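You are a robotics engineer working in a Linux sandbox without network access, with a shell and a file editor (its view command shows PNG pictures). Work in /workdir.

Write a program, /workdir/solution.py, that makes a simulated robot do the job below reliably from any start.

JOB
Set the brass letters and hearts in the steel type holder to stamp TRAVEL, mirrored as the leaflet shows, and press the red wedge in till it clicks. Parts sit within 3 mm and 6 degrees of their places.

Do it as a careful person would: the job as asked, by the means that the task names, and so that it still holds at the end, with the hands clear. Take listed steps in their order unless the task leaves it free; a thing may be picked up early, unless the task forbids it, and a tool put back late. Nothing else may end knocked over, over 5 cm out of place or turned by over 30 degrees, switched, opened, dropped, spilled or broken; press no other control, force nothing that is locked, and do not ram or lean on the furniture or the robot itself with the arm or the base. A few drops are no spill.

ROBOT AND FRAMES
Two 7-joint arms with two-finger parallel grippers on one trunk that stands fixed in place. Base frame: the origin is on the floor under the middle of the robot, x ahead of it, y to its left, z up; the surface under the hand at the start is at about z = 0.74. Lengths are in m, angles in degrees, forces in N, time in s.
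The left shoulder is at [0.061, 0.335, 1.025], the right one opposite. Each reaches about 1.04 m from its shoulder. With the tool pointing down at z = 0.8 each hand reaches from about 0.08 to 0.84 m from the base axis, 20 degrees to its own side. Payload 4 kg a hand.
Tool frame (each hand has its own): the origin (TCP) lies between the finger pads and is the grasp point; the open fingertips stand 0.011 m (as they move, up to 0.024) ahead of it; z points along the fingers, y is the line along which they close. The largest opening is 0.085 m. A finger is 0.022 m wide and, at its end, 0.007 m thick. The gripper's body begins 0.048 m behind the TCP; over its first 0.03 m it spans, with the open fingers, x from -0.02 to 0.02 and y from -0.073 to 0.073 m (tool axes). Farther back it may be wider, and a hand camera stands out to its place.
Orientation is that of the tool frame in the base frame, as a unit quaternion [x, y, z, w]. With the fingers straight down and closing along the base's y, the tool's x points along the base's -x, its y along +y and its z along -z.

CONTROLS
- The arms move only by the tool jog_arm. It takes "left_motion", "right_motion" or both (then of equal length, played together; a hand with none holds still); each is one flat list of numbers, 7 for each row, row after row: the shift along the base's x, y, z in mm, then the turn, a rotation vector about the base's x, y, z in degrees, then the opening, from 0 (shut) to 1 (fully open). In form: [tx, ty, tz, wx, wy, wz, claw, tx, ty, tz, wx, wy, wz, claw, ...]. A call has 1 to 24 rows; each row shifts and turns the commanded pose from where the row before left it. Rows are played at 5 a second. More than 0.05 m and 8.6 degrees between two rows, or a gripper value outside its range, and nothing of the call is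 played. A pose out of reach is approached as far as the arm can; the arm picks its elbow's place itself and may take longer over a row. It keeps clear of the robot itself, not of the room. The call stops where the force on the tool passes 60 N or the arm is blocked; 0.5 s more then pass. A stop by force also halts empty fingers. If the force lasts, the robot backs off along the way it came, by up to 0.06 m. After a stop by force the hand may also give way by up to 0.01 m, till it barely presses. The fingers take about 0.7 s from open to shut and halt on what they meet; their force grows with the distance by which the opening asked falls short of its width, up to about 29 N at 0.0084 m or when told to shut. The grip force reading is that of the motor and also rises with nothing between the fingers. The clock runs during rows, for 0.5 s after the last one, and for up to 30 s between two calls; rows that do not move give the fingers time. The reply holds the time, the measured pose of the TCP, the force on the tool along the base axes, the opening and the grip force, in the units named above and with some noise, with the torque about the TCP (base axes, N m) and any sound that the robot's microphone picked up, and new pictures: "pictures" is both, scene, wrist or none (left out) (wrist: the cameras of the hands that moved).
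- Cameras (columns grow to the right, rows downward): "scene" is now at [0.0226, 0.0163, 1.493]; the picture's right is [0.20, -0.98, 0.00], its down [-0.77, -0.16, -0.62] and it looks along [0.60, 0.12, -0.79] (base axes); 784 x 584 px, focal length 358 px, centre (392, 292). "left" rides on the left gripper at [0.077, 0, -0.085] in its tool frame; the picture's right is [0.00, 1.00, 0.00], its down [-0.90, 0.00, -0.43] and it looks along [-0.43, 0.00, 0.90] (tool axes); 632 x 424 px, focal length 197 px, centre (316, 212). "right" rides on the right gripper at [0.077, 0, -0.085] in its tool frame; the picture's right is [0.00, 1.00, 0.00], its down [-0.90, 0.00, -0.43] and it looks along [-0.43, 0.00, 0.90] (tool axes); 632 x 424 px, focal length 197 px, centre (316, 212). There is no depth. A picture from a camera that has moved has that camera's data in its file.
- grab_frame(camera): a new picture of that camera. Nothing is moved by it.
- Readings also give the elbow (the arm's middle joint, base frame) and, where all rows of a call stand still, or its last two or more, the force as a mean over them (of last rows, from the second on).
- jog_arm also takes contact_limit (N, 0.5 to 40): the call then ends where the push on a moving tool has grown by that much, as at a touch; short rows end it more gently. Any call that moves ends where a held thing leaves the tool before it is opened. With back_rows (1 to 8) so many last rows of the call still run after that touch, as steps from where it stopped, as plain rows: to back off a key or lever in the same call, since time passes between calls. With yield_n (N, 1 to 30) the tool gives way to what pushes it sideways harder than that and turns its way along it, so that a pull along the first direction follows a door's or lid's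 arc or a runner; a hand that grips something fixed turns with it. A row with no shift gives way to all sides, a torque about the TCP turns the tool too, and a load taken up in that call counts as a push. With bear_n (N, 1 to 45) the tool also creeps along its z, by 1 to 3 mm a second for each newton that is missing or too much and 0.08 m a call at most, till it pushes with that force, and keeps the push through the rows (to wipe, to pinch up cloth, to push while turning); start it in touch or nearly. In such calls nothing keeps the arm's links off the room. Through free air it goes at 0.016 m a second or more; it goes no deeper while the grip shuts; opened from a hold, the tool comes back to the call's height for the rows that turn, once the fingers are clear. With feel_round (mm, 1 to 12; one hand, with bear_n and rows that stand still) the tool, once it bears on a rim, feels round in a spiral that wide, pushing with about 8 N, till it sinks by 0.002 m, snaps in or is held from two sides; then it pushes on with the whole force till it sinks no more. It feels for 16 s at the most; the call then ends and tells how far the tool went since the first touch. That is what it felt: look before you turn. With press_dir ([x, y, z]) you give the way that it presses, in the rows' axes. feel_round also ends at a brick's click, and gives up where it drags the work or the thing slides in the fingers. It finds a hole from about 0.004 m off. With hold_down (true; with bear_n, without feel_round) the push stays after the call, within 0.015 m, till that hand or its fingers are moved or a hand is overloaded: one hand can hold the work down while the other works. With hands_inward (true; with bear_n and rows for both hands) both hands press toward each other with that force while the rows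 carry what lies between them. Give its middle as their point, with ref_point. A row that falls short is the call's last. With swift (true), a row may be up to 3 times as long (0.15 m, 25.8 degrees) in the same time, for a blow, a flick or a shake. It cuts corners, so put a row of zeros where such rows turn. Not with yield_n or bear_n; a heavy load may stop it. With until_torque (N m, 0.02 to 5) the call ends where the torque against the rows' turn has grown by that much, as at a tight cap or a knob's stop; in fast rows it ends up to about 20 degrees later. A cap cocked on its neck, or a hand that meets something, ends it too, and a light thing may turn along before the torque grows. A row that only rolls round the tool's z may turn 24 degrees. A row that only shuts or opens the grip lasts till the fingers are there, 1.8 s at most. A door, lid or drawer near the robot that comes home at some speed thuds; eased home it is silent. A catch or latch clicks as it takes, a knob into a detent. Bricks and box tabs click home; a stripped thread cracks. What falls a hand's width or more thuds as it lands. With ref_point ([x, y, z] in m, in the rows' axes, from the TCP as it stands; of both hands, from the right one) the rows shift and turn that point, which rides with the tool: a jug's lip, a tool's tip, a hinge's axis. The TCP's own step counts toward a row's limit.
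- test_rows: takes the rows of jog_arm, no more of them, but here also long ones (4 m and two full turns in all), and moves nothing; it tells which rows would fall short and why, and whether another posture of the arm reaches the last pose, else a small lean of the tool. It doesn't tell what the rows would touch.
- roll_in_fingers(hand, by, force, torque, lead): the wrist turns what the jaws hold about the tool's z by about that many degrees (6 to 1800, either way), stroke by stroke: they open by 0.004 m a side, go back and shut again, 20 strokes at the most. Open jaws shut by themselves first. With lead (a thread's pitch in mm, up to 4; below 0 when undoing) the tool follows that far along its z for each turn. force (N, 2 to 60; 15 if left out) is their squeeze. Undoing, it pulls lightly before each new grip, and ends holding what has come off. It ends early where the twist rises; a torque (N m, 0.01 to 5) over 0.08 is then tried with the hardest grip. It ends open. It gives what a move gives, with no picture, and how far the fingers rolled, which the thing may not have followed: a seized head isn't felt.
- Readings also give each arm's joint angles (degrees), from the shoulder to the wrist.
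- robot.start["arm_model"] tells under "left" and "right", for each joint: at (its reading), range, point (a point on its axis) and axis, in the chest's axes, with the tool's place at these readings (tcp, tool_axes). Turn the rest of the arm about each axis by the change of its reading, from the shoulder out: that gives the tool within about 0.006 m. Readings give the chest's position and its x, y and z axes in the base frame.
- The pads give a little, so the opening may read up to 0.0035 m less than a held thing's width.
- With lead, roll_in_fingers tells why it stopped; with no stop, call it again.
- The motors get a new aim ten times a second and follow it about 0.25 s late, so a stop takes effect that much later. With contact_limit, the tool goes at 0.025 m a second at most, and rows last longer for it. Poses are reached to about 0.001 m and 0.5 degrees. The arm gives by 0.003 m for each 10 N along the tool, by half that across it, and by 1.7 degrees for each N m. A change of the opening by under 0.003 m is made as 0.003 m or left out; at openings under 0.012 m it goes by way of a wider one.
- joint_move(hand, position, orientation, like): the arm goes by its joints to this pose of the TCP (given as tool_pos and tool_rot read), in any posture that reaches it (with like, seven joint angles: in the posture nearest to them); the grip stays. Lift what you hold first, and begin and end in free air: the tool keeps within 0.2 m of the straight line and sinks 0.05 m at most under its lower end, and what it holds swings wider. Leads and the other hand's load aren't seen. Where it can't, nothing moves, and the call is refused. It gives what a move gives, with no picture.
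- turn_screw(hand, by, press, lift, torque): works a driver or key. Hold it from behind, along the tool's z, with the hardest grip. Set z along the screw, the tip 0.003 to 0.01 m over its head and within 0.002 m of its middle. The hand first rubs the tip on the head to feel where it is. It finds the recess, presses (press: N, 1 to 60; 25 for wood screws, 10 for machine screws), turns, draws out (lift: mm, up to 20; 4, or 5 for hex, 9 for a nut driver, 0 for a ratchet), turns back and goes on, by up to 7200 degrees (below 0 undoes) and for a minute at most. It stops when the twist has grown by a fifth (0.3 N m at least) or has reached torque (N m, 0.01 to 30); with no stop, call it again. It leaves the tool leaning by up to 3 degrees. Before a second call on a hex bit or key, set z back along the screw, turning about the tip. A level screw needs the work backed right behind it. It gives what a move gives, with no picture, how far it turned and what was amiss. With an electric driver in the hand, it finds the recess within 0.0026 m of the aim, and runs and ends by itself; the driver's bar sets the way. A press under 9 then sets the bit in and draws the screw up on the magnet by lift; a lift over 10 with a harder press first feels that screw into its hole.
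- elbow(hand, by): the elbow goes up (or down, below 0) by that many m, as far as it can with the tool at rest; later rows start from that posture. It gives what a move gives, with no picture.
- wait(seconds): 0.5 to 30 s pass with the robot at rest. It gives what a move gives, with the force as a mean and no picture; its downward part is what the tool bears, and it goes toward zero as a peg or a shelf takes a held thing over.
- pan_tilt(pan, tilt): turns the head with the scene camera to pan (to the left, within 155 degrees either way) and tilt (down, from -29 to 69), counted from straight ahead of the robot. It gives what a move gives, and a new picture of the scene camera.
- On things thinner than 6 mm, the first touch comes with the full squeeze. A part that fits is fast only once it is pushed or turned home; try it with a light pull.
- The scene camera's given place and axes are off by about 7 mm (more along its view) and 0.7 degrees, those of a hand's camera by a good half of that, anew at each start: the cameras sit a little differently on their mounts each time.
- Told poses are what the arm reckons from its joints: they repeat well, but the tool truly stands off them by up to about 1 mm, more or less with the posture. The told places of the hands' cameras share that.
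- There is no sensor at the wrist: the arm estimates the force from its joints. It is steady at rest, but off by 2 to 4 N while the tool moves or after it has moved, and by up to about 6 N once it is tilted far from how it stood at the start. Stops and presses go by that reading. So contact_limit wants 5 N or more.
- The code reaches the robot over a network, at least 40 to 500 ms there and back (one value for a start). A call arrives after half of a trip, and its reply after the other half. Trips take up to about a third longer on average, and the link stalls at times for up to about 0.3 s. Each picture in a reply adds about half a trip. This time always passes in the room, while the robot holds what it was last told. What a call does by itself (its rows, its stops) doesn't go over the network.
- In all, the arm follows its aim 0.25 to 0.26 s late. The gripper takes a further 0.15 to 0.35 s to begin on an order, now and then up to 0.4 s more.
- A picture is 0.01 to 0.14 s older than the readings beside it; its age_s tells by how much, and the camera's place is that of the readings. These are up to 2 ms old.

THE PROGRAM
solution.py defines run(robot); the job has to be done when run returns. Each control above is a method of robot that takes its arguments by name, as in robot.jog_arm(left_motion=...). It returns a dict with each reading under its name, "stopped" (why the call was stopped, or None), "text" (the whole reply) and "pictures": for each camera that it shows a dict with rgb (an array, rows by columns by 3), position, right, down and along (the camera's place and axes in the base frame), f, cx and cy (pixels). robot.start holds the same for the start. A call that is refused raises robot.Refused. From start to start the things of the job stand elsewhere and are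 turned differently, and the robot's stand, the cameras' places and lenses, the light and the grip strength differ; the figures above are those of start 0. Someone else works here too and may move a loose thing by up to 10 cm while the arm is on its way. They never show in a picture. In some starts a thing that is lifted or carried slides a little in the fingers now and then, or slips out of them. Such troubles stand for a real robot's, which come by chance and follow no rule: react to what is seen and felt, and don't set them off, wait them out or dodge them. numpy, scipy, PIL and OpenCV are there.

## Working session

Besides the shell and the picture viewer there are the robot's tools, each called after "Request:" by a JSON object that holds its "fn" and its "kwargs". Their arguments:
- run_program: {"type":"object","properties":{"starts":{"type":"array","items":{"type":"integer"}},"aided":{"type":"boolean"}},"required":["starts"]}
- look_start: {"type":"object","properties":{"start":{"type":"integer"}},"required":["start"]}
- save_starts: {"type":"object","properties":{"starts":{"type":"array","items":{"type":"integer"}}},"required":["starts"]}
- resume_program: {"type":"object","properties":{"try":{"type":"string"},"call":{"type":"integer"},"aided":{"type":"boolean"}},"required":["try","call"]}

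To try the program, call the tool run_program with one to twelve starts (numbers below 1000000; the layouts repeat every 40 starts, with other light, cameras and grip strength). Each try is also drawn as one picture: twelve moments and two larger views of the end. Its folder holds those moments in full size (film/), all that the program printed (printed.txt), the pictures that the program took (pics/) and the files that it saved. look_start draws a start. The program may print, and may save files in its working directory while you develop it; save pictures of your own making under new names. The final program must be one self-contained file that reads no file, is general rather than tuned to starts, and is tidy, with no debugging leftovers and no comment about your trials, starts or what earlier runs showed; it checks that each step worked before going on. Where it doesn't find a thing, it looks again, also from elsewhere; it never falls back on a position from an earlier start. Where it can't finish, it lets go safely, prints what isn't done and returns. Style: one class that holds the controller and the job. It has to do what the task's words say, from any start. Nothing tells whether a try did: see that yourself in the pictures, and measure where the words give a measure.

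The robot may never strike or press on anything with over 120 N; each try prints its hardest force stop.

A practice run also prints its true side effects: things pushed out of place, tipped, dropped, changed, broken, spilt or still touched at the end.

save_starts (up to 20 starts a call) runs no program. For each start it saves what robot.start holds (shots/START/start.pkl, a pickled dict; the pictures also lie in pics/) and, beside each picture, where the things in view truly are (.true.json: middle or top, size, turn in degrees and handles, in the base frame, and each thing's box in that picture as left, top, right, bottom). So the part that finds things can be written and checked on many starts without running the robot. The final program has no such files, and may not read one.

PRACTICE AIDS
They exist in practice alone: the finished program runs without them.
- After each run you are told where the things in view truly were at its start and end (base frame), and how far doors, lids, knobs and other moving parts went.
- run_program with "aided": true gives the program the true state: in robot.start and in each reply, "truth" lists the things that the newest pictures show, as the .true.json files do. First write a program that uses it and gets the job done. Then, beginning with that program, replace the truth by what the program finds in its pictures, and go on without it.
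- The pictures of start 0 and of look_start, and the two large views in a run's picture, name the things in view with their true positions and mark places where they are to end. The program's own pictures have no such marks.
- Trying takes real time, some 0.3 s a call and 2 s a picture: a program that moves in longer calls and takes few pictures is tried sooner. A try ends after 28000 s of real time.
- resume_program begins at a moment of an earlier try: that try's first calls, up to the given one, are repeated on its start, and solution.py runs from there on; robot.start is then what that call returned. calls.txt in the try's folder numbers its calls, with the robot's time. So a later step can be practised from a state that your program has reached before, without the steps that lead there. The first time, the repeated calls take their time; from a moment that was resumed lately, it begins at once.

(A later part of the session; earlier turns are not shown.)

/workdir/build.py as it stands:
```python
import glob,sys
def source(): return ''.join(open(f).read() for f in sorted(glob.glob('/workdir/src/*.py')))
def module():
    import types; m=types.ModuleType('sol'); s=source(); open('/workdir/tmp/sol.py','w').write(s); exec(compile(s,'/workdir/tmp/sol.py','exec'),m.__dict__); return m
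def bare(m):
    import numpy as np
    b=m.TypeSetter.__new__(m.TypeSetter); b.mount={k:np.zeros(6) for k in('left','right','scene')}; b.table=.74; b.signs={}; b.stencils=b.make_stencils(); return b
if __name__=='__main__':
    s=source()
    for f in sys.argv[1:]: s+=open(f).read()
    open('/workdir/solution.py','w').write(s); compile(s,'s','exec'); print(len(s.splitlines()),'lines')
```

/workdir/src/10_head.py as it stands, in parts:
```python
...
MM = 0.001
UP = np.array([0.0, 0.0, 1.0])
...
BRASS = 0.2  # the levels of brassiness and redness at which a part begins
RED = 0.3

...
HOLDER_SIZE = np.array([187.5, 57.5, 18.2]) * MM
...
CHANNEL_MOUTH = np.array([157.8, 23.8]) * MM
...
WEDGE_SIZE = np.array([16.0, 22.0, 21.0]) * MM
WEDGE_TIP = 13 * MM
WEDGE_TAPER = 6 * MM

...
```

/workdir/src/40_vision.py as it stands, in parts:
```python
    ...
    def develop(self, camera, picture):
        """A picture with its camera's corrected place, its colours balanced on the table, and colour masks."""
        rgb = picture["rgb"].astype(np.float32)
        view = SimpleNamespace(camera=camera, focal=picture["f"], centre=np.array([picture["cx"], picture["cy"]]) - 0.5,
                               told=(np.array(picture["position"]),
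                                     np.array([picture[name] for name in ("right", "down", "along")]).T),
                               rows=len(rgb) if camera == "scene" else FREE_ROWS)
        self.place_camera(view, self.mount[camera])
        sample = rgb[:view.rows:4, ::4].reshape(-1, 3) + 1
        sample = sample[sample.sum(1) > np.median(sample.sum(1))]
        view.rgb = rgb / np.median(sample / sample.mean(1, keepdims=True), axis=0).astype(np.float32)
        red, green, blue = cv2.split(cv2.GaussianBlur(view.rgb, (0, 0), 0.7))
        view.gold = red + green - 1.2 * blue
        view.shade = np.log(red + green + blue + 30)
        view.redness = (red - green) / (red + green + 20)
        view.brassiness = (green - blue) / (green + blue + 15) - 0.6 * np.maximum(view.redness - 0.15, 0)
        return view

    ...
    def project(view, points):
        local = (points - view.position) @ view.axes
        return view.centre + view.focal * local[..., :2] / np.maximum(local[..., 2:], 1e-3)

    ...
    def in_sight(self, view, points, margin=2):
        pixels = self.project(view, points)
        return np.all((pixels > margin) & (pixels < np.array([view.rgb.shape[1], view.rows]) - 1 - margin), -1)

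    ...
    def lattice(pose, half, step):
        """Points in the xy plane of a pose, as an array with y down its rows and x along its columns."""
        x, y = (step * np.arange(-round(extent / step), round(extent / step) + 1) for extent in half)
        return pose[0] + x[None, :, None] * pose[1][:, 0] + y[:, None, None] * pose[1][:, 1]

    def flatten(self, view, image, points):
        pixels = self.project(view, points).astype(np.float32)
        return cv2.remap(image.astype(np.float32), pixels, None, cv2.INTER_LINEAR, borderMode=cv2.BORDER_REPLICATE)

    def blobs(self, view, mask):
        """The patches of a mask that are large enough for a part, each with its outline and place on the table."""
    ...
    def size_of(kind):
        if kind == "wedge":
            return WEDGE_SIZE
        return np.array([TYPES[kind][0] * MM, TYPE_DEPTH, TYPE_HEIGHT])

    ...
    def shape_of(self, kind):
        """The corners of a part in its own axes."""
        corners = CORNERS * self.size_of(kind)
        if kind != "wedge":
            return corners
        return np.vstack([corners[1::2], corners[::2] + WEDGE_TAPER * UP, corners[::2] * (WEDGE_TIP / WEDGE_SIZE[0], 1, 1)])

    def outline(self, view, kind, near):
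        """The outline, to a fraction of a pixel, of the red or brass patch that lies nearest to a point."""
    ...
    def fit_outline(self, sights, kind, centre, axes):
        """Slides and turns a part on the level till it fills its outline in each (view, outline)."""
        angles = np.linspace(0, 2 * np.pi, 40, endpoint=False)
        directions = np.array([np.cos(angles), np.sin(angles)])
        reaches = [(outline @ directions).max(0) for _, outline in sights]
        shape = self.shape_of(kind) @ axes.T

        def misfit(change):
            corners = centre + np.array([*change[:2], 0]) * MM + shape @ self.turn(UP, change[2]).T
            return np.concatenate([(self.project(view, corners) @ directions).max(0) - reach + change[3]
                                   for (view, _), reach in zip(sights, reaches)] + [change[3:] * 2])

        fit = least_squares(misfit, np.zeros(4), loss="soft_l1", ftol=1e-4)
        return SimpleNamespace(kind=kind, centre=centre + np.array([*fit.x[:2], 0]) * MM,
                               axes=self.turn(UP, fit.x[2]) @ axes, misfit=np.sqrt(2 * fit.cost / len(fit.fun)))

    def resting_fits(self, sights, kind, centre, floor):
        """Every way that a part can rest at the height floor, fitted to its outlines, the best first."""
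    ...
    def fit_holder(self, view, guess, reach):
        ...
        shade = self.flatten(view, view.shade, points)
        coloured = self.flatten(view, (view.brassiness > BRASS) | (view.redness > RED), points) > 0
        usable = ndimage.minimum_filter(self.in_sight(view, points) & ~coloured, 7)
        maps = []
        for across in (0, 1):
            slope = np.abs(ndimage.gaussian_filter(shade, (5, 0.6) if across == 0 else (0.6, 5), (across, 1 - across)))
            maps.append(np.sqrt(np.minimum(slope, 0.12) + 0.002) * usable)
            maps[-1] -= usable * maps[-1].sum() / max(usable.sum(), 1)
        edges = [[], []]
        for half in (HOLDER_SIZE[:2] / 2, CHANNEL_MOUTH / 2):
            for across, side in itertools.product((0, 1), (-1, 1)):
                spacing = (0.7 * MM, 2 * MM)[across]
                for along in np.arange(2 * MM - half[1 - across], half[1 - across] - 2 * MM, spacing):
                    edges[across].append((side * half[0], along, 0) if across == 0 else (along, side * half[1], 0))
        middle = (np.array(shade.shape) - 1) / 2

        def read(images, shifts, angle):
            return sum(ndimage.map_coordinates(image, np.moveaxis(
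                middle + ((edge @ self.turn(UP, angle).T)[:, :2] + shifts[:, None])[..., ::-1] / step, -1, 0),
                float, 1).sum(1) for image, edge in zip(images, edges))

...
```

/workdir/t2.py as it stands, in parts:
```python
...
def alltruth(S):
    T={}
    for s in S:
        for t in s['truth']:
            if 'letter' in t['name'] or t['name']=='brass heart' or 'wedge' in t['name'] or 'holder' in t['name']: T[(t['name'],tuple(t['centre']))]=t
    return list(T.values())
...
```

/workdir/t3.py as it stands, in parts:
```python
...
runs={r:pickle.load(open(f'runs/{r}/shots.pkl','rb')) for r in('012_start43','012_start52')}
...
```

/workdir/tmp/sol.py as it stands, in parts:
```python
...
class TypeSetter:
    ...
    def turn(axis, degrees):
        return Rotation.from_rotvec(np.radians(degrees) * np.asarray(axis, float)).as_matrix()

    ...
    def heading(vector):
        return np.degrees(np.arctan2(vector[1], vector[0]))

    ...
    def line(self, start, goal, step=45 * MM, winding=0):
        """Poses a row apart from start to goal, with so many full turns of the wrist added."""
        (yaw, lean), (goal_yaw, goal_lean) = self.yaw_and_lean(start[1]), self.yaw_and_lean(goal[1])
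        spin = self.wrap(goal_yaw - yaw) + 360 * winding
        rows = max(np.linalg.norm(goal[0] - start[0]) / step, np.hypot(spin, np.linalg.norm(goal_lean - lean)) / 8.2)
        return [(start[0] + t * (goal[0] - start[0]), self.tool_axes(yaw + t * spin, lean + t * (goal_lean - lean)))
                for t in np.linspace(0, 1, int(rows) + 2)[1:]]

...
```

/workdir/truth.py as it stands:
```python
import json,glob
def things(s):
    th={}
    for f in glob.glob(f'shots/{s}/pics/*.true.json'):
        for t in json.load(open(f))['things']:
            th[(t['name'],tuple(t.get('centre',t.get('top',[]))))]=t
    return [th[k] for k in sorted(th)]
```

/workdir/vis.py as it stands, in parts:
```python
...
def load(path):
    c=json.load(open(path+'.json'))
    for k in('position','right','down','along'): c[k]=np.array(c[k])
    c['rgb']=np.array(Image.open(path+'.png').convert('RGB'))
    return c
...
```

View /workdir/tmp/a.png

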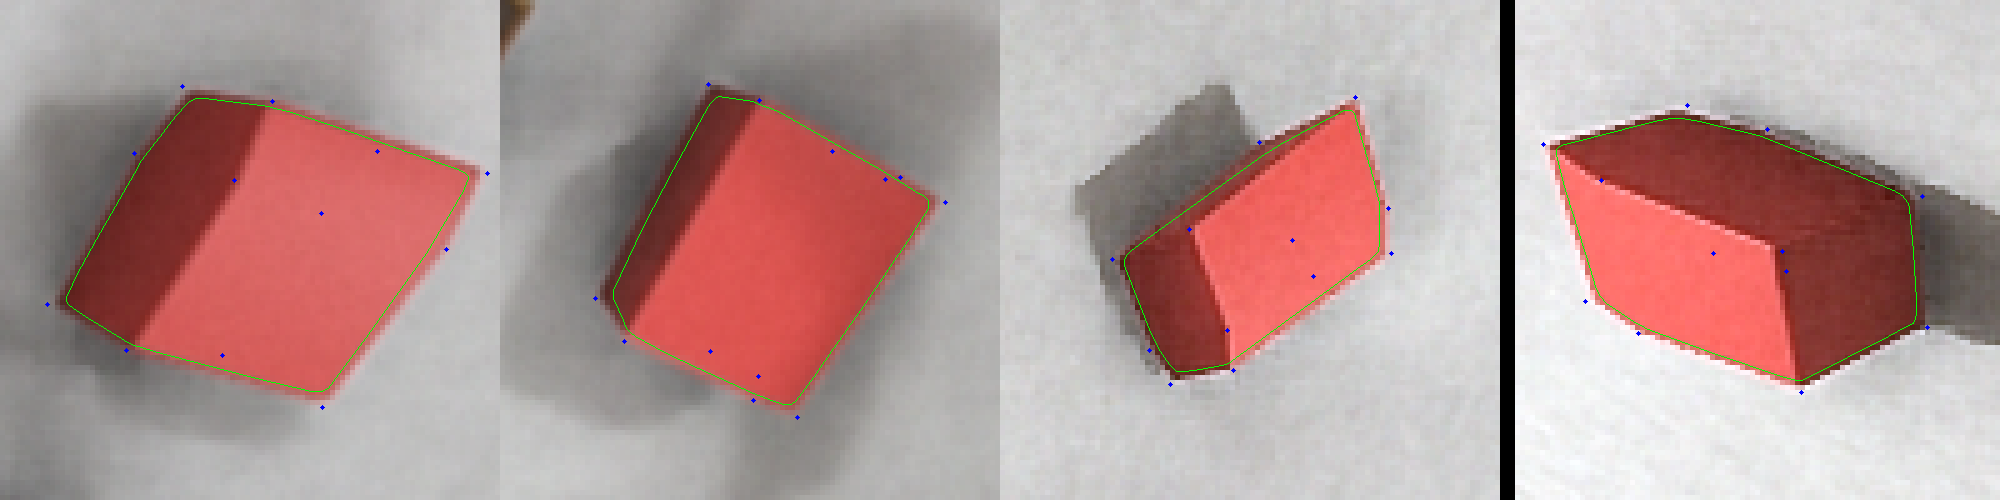

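View /workdir/tmp/b.png

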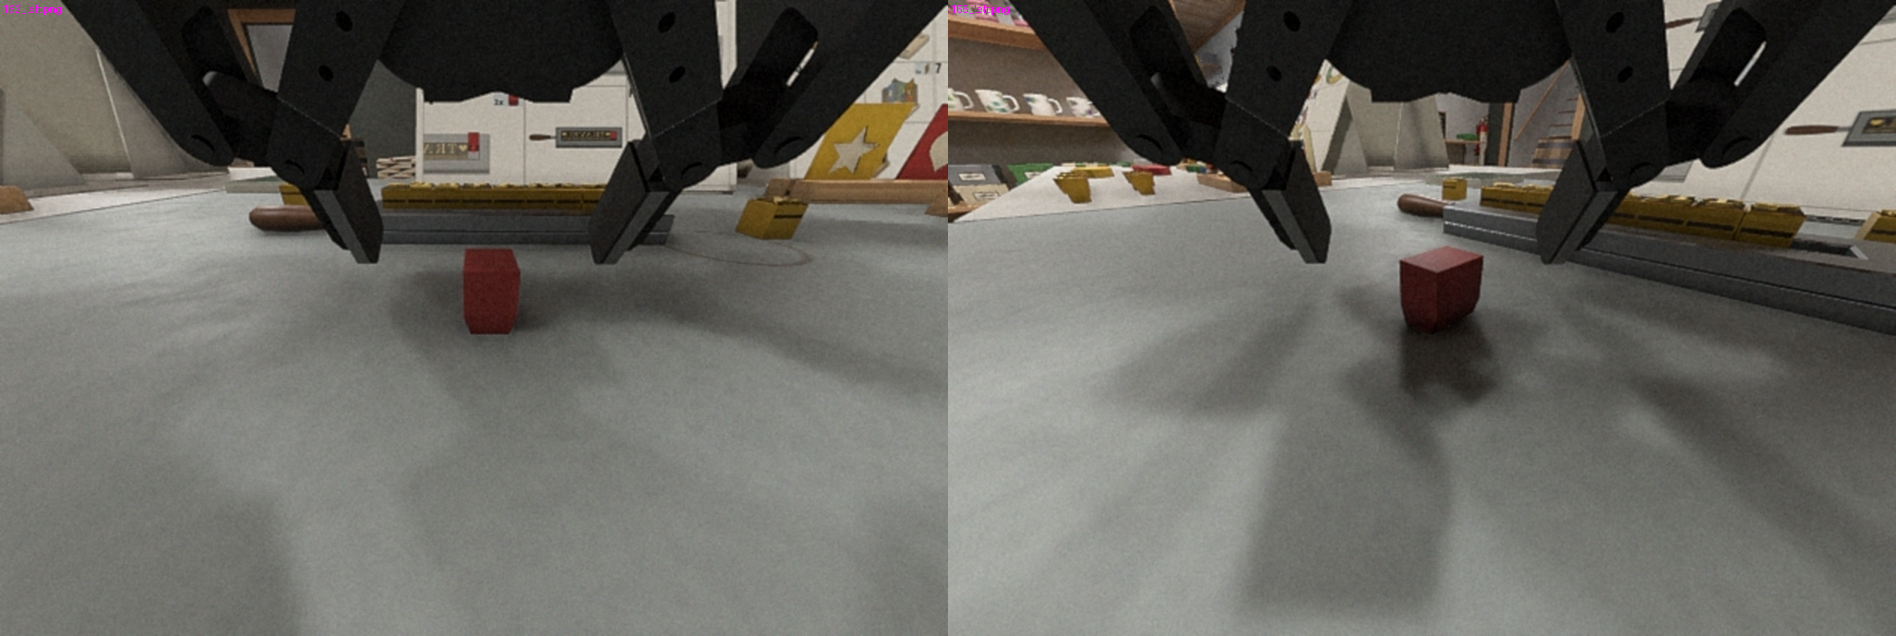

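```bash
cd /workdir; python - <<'E'
s=open('src/40_vision.py').read()
s=s.replace('''        view.redness = (red - green) / (red + green + 20)
        view.brassiness = (green - blue) / (green + blue + 15) - 0.6 * np.maximum(view.redness - 0.15, 0)
''','''        rosy, yellow = (red - green) / (red + green + 20), (green - blue) / (green + blue + 15)
        view.redness = rosy - 0.7 * np.maximum(yellow, 0)
        view.brassiness = yellow - 0.6 * np.maximum(rosy - 0.15, 0)
''').replace("cv2.split(cv2.GaussianBlur(view.rgb, (0, 0), 0.7))","cv2.split(cv2.GaussianBlur(view.rgb, (0, 0), 0.6))")
open('src/40_vision.py','w').write(s)
E
sed -i 's/^RED = 0.3/RED = 0.17/' src/10_head.py
cat > t10.py <<'E'
import build,pickle,numpy as np,time,cv2
from scipy.optimize import least_squares
from t3 import runs,pieces,kind,alltruth
m=build.module(); b=build.bare(m)
cal=pickle.load(open('tmp/tpl.pkl','rb'))[2]
D=[]
for r,S in runs.items():
    W=[t for t in alltruth(S) if 'wedge' in t['name']][0]
    for s in S[1:]:
        b.mount[s['hand']]=cal[r,s['hand']]; v=b.develop(s['hand'],s['pic'])
        c=np.array(W['centre']); ray=c-v.position
        o=b.outline(v,'wedge',c)
        if o is not None and np.linalg.norm(ray)<.27:
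            F=b.resting_fits([(v,o)],'wedge',c,.74); f=F[0];riv=[g for g in F if g.axes[:,2]@f.axes[:,2]<.9 or abs(g.axes[:,0]@f.axes[:,0])<.9][0]
            print(round(np.linalg.norm(ray),2),f.axes[:,2].round(2),round(f.misfit,2),riv.axes[:,2].round(2),round(riv.misfit,2)); D.append((v,o,f))
a=np.linspace(0,2*np.pi,40,endpoint=False); dirs=np.array([np.cos(a),np.sin(a)])
def res(x):
    w,d,h,tip,tl,tipy,off=x[:7]; C=m.CORNERS*[w,d,h]; sh=np.vstack([C[1::2],C[::2]+[0,0,tl],C[::2]*[tip/w,tipy/d,1]])/1e3; e=[]
    for i,(v,o,f) in enumerate(D):
        p=x[7+3*i:10+3*i]; P=f.centre+[p[0]/1e3,p[1]/1e3,0]+sh@(b.turn(m.UP,p[2])@f.axes).T
        e.append((b.project(v,P)@dirs).max(0)-(o@dirs).max(0)+off)
    return np.concatenate(e)
o=least_squares(res,np.r_[16,22,21,13,6,22,0,np.zeros(3*len(D))]); print(o.x[:7].round(2),o.fun.std())
E
python t10.py; python t9.py
```

```text
0.13 [0.99 0.11 0.  ] 0.74 [ 0.09 -1.    0.  ] 0.89
0.11 [0.99 0.13 0.  ] 0.61 [-0.99 -0.13  0.  ] 0.73
0.26 [0.76 0.65 0.  ] 0.49 [-0.62  0.78  0.  ] 0.83
0.22 [0.77 0.64 0.  ] 0.47 [-0.62  0.79  0.  ] 0.73
0.2 [0.8  0.61 0.  ] 0.5 [-0.79 -0.61  0.  ] 0.87
[14.74 21.17 19.86 11.39  4.57 20.64  0.43] 0.3350949764876925
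[0.31837603 0.33927312 0.37104553]
[0.37063779 0.38967428 0.39766794]
[0.34076935 0.35631362 0.37119374]
[0.33210239 0.34839249 0.36026788]
```

View /workdir/tmp/a.png

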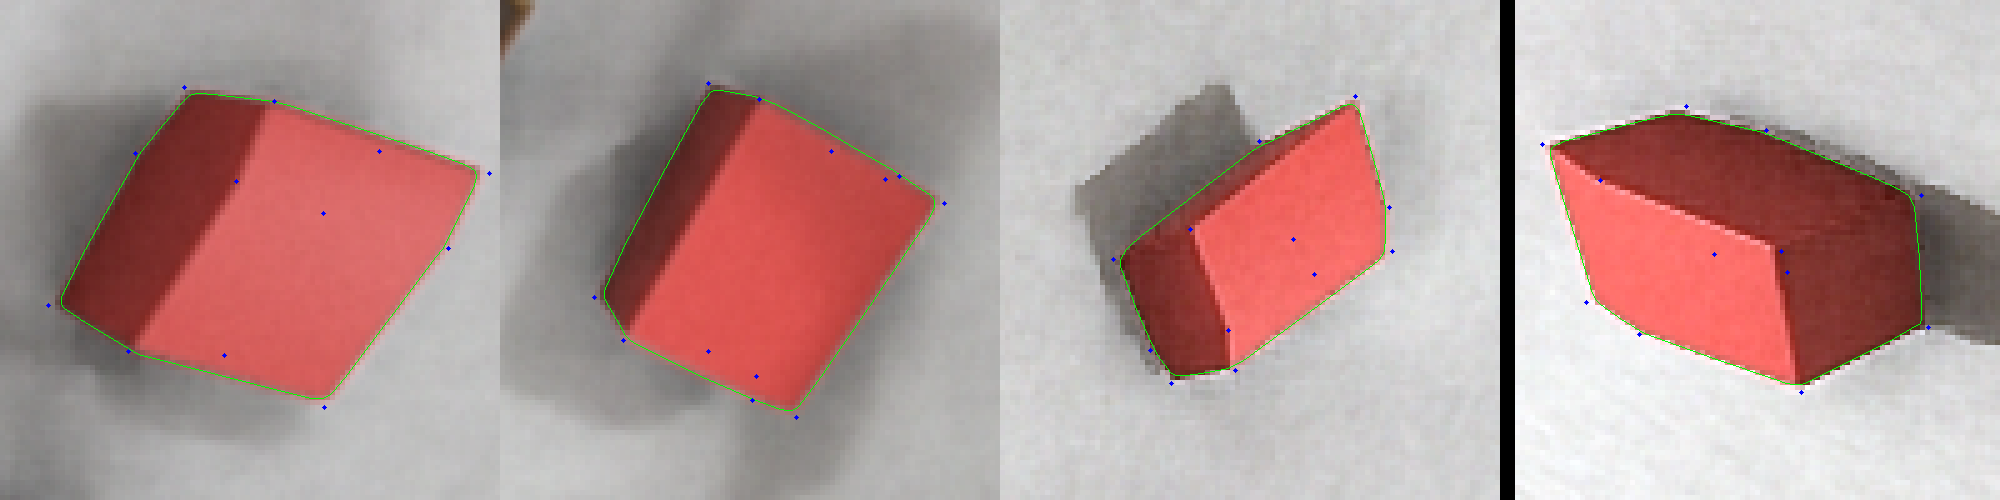

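```bash
cd /workdir; python - <<'E'
s=open('src/40_vision.py').read()
s=s.replace('''        shape = self.shape_of(kind) @ axes.T

''','''        shape = (self.shape_of(kind) * (1 - 1.1 * MM / self.size_of(kind))) @ axes.T  # blur rounds the corners off

''').replace("+ [change[3:] * 2])","+ [change[3:] - 0.4])")
i=s.index('        edges = [[], []]')
s=s[:i]+'''        halves = (HOLDER_SIZE[:2] / 2, CHANNEL_MOUTH / 2)
        sides = [(along, side * y, 0) for x, y in halves for side in (-1, 1) for along in np.arange(4 * MM - x, x, 4 * MM)]
        ends = [(side * x, along, 0) for x, y in halves for side in (-1, 1) for along in np.arange(2 * MM - y, y, 2 * MM)]
        middle = (np.array(shade.shape) - 1) / 2

        def read(images, shifts, angle, order=1):
            total = 0
            for image, edge in zip(images, (sides, ends)):
                places = middle + ((edge @ self.turn(UP, angle).T)[:, :2] + shifts[:, None])[..., ::-1] / step
                total = total + ndimage.map_coordinates(image, np.moveaxis(places, -1, 0), float, order).sum(1)
            return total

        shifts = self.lattice((np.zeros(3), np.eye(3)), (reach, reach), MM).reshape(-1, 3)[:, :2]
        angles = np.arange(-round(reach / (3 * MM)), round(reach / (3 * MM)) + 1)
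        scores = np.array([read(maps, shifts, angle, 0) for angle in angles])
        turn, shift = np.unravel_index(scores.argmax(), scores.shape)
        start = np.array([*shifts[shift] / MM, angles[turn]])
        best = minimize(lambda change: -read(maps, change[None, :2] * MM, change[2])[0], start, method="Nelder-Mead",
                        options={"initial_simplex": start + np.vstack([np.zeros(3), 0.5 * np.eye(3)]),
                                 "xatol": 0.02, "fatol": 0.01})
        seen = read([usable.astype(float)] * 2, best.x[None, :2] * MM, best.x[2])[0]
        origin = np.array([*rim[:2], self.table]) + guess[1][:, :2] @ best.x[:2] * MM
        return (origin, self.turn(UP, best.x[2]) @ guess[1]), -best.fun / max(seen, 70)

    # ---------------------------------------------------------------- the scene

    def bare_table(self, view):
        """The mask of the table's top in the scene picture, with the small things on it counted in."""
        slope = sum(ndimage.gaussian_gradient_magnitude(image, 1.0)
                    for image in (view.shade, 2 * view.redness, 2 * view.brassiness))
        regions, _ = ndimage.label(ndimage.binary_opening(slope < 0.04, iterations=2))
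        ahead = self.lattice((np.array([0.6, 0.0, self.table]), np.eye(3)), (0.2, 0.25), 0.01)
        ahead = self.project(view, ahead[self.in_sight(view, ahead)]).astype(int)
        counts = np.bincount(regions[ahead[:, 1], ahead[:, 0]], minlength=2)
        return ndimage.binary_dilation(regions == 1 + counts[1:].argmax(), iterations=2)

    def spot_holders(self, view, bare):
        """Poses at which the scene picture shows a dark bar with a brown handle on the table, the likeliest first."""
        step = 4 * MM
        points = self.lattice((np.array([0.6, 0.0, self.table + 0.7 * HOLDER_SIZE[2]]), np.eye(3)), (0.45, 0.55), step)
        shade, redness, bare = (self.flatten(view, image, points) for image in (view.shade, view.redness, bare))
        square = self.lattice((np.zeros(3), np.eye(3)), (0.18, 0.18), step)
        candidates = []
        for angle in range(0, 360, 5):
            local = square @ self.turn(UP, angle)
            beyond = np.max(np.abs(local[..., :2]) - HOLDER_SIZE[:2] / 2, -1)
            handle = np.all(np.abs(local[..., :2] + (HOLDER_SIZE[0] / 2 + 45 * MM, 0)) < (28 * MM, 7 * MM), -1)
            body, around, apart = (np.float32(ring / ring.sum()) for ring in (
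                (-12 * MM < beyond) & (beyond < 0), (4 * MM < beyond) & (beyond < 16 * MM),
                (14 * MM < beyond) & (beyond < 40 * MM)))
            darkness = cv2.filter2D(shade, -1, around - body)
            brown = cv2.filter2D(np.clip(redness, 0, 0.15), -1, np.float32(handle / handle.sum()) - body)
            score = np.maximum(darkness, 0) * np.maximum(brown + 0.02, 0) * cv2.filter2D(bare, -1, apart) ** 2
            place = points[np.unravel_index(score.argmax(), score.shape)]
            candidates.append((score.max(), np.array([*place[:2], self.table]), self.turn(UP, angle)))
        poses = []
        for _, place, axes in sorted(candidates, key=lambda candidate: -candidate[0]):
            if all(np.linalg.norm(place - other[0]) > 0.05 or axes[:, 0] @ other[1][:, 0] < 0 for other in poses):
                poses.append((place, axes))
        return poses[:3]

    def spot_parts(self, view, bare):
        """Where the scene picture shows small brass or red things on the table."""
        leads = []
        for kind, mask in ((None, view.brassiness > 0.6 * BRASS), ("wedge", view.redness > RED)):
            for blob in self.blobs(view, mask):
                ring = blob.centre + 45 * MM * np.array([self.turn(UP, angle)[0] for angle in range(0, 360, 15)])
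                if blob.size < 60 * MM and self.flatten(view, bare, ring[None]).mean() > 0.3:
                    leads.append(SimpleNamespace(kind=kind, centre=blob.centre))
        return leads

    def map_heights(self, view, bare, low_things):
        """For each square centimetre of the table, the greatest height that the scene picture allows a thing there."""
        clear = bare.astype(np.uint8)
        for corners in low_things:
            cv2.fillConvexPoly(clear, cv2.convexHull(self.project(view, corners).astype(np.int32)), 1)
        clear = cv2.morphologyEx(clear, cv2.MORPH_CLOSE, np.ones((5, 5), np.uint8))
        points = self.lattice((np.array([0.6, 0.0, self.table]), np.eye(3)), (0.6, 0.8), 0.01)
        blocked = [self.flatten(view, clear, points + height * UP) < 0.5 for height in np.arange(0, 0.3, 0.01)]
        return 0.01 * np.cumprod(blocked, axis=0).sum(0)
'''
open('src/40_vision.py','w').write(s)
s=open('src/10_head.py').read()
s=s.replace("WEDGE_TIP = 13 * MM","WEDGE_TIP = 12.3 * MM").replace("WEDGE_TAPER = 6 * MM","WEDGE_TAPER = 5 * MM")
open('src/10_head.py','w').write(s)
E
cat > t11.py <<'E'
import build,pickle,numpy as np,time,cv2
from PIL import Image
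from truth import things
m=build.module(); b=build.bare(m)
ims=[]
for s in range(40):
    st=pickle.load(open(f'shots/{s}/start.pkl','rb')); v=b.develop('scene',st['pictures']['scene'])
    t0=time.time(); bare=b.bare_table(v); Hs=b.spot_holders(v,bare); L=b.spot_parts(v,bare); dt=time.time()-t0
    T=things(s); H=[t for t in T if 'steel' in t['name']]
    P=[t for t in T if 'letter' in t['name'] or t['name'] in('brass heart','locking wedge')]
    miss=[t['name'] for t in P if min(np.linalg.norm(l.centre-t['centre']) for l in L)>.025]
    print(s,Hs[0][0][:2].round(3),round(b.heading(Hs[0][1][:,0])),((Hs[0][0]-H[0]['centre']+[0,.0385,0])[:2]*1e3).round() if H else '',len(L),miss,round(dt,1))
    pts=b.lattice((np.array([.62,0,.74]),b.turn(m.UP,-90)),(.6,.36),.003)[::-1]
    im=np.clip(b.flatten(v,v.rgb,pts),0,255); im[b.flatten(v,bare,pts)<.5]*=[1,.75,1]; im=im.astype(np.uint8).copy()
    px=lambda p:(int(200-p[1]/.003),int(120-(p[0]-.62)/.003))
    for l in L: cv2.circle(im,px(l.centre),8,(255,0,0) if l.kind else (0,0,255))
    cv2.line(im,px(Hs[0][0]),px(Hs[0][0]+.09*Hs[0][1][:,0]),(0,255,0)); ims.append(im)
Image.fromarray(np.vstack([np.hstack(ims[i:i+5]) for i in range(0,25,5)])).save('tmp/a.png')
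E
python t11.py; python t8.py | grep -v '^holder right'
```

```text
0 [0.588 0.072] -95  15 [] 1.0
1 [0.544 0.084] -90 [-16.   5.] 18 [] 1.1
2 [0.544 0.028] -90 [-16.  -2.] 14 [] 1.1
3 [ 0.552 -0.024] -90 [-8. -3.] 16 [] 1.2
4 [ 0.624 -0.076] -90 [14. -5.] 16 [] 1.2
5 [ 0.568 -0.016] -90 [8. 4.] 13 [] 1.2
6 [0.7   0.088] -90  14 [] 1.3
7 [ 0.6  -0.02] -95  14 [] 1.0
8 [0.544 0.12 ] -95  15 [] 0.8
9 [ 0.6   -0.056] -90 [-10.  14.] 15 ['letter r type'] 0.8
10 [0.54  0.084] -90  16 [] 0.9
11 [0.56  0.108] -95  15 [] 0.9
12 [ 0.564 -0.068] -90  21 ['brass heart'] 0.8
13 [0.544 0.072] -95  14 ['letter a type'] 0.9
14 [ 0.64  -0.428] 160  15 ['brass heart', 'brass heart', 'letter e type', 'letter k type', 'letter t type'] 0.9
15 [0.56  0.076] -90  19 [] 0.9
16 [ 0.56 -0.02] -90 [-0.  1.] 15 ['letter l type'] 0.9
17 [ 0.54  -0.004] -90 [-20.  16.] 16 [] 0.8
18 [0.66  0.036] -95 [-0.  6.] 12 ['letter a type'] 0.8
19 [0.608 0.02 ] -90 [ -2. -10.] 14 [] 0.9
20 [0.536 0.12 ] -95  18 [] 0.9
21 [ 0.64  -0.064] -90 [-20.   6.] 14 [] 0.9
22 [ 0.612 -0.012] -95 [2. 8.] 16 ['letter v type', 'letter y type'] 0.8
23 [ 0.552 -0.072] -95  13 ['letter e type'] 1.1
24 [0.532 0.028] -95  15 ['brass heart'] 1.1
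25 [ 0.616 -0.08 ] -90  15 [] 1.1
26 [0.62  0.016] -90 [ 10. -14.] 12 ['letter a type', 'letter e type', 'letter l type'] 1.1
27 [0.552 0.116] -95  14 [] 1.2
28 [0.544 0.124] -90 [-16.  -6.] 15 [] 1.1
29 [0.356 0.552] 0 [-204.  422.] 17 [] 1.1
30 [0.556 0.072] -90 [-4. -7.] 15 [] 1.0
31 [0.56  0.124] -90 [-0. -6.] 16 [] 0.9
32 [0.552 0.036] -90 [-8.  6.] 14 [] 0.9
33 [0.656 0.036] -90 [-4.  6.] 13 [] 1.0
34 [0.54  0.128] -90 [-20.  -2.] 14 [] 1.3
35 [ 0.644 -0.06 ] -90 [-16.  11.] 14 ['brass heart'] 0.9
36 [0.656 0.044] -90 [-4. 14.] 12 ['letter r type'] 0.9
37 [0.672 0.08 ] -90  14 [] 1.1
38 [0.956 0.392] 20 [296. 262.] 12 ['letter t type'] 1.1
39 [0.596 0.02 ] -90  15 [] 1.1
holder left [-10.73 -19.79] -10.63 0.007 0.004 false 0.007 0.7
holder left [-7.02 24.93] -3.9 0.019 0.013 false 0.01 0.7
holder left [-7.64 25.08] -5.01 0.015 0.012 false 0.004 0.7
holder left [20.7  -3.99] -0.06 0.005 0.002 false 0.011 0.5
holder left [23.46  7.57] -0.58 0.011 0.006 false 0.016 0.6
holder left [-5.27 25.27] -5.32 0.013 0.009 false 0.005 0.6
holder left [14.18 18.91] -6.85 0.019 0.012 false 0.008 0.5
wedge d 0.13 steep -0.79 [-0.5 -0.1  0. ] [0.99 0.13 0.  ] 0.37 rival [1.  0.1 0. ] 0.69 0.2
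wedge d 0.11 steep -0.92 [-0.6 -0.   0. ] [0.99 0.13 0.  ] 0.43 rival [-1.  -0.1  0. ] 0.53 0.2
ALL -173.0 [0.99 0.13 0.  ] 0.422790890171708 [-0.99 -0.12  0.  ] 0.8317475729748236
holder left [-6.57 16.99] -7.59 0.009 0.007 false 0.01 0.5
holder left [ 13.86 -20.67] 4.01 0.006 0.004 false 0.008 0.6
holder left [-6.96 26.37] -2.8 0.018 0.015 false 0.007 0.6
holder left [ 8.65 -2.49] -7.32 0.007 0.005 false 0.005 0.6
wedge d 0.26 steep -0.69 [0.4 2.  0. ] [0.78 0.63 0.  ] 0.29 rival [-0.6  0.8  0. ] 0.91 0.1
holder left [-9.82  0.14] 5.8 0.009 0.004 false 0.018 0.6
holder left [  3.74 -22.27] -4.72 0.015 0.011 false 0.01 0.7
holder left [  8.22 -19.75] -0.27 0.02 0.012 false 0.009 0.7
wedge d 0.29 steep -0.81 [-1.5  1.6  3. ] [0.79 0.62 0.  ] 0.28 rival [0.8 0.6 0. ] 0.3 0.1
wedge d 0.22 steep -0.80 [-0.1 -0.3  0. ] [0.78 0.63 0.  ] 0.25 rival [-0.6  0.8  0. ] 0.78 0.1
wedge d 0.20 steep -0.54 [-0.3  0.2  0. ] [0.78 0.62 0.  ] 0.21 rival [-0.8 -0.6  0. ] 0.77 0.2
ALL -141.0 [0.78 0.63 0.  ] 0.7619542028281698 [-0.58  0.82  0.  ] 0.9937483192472263
```

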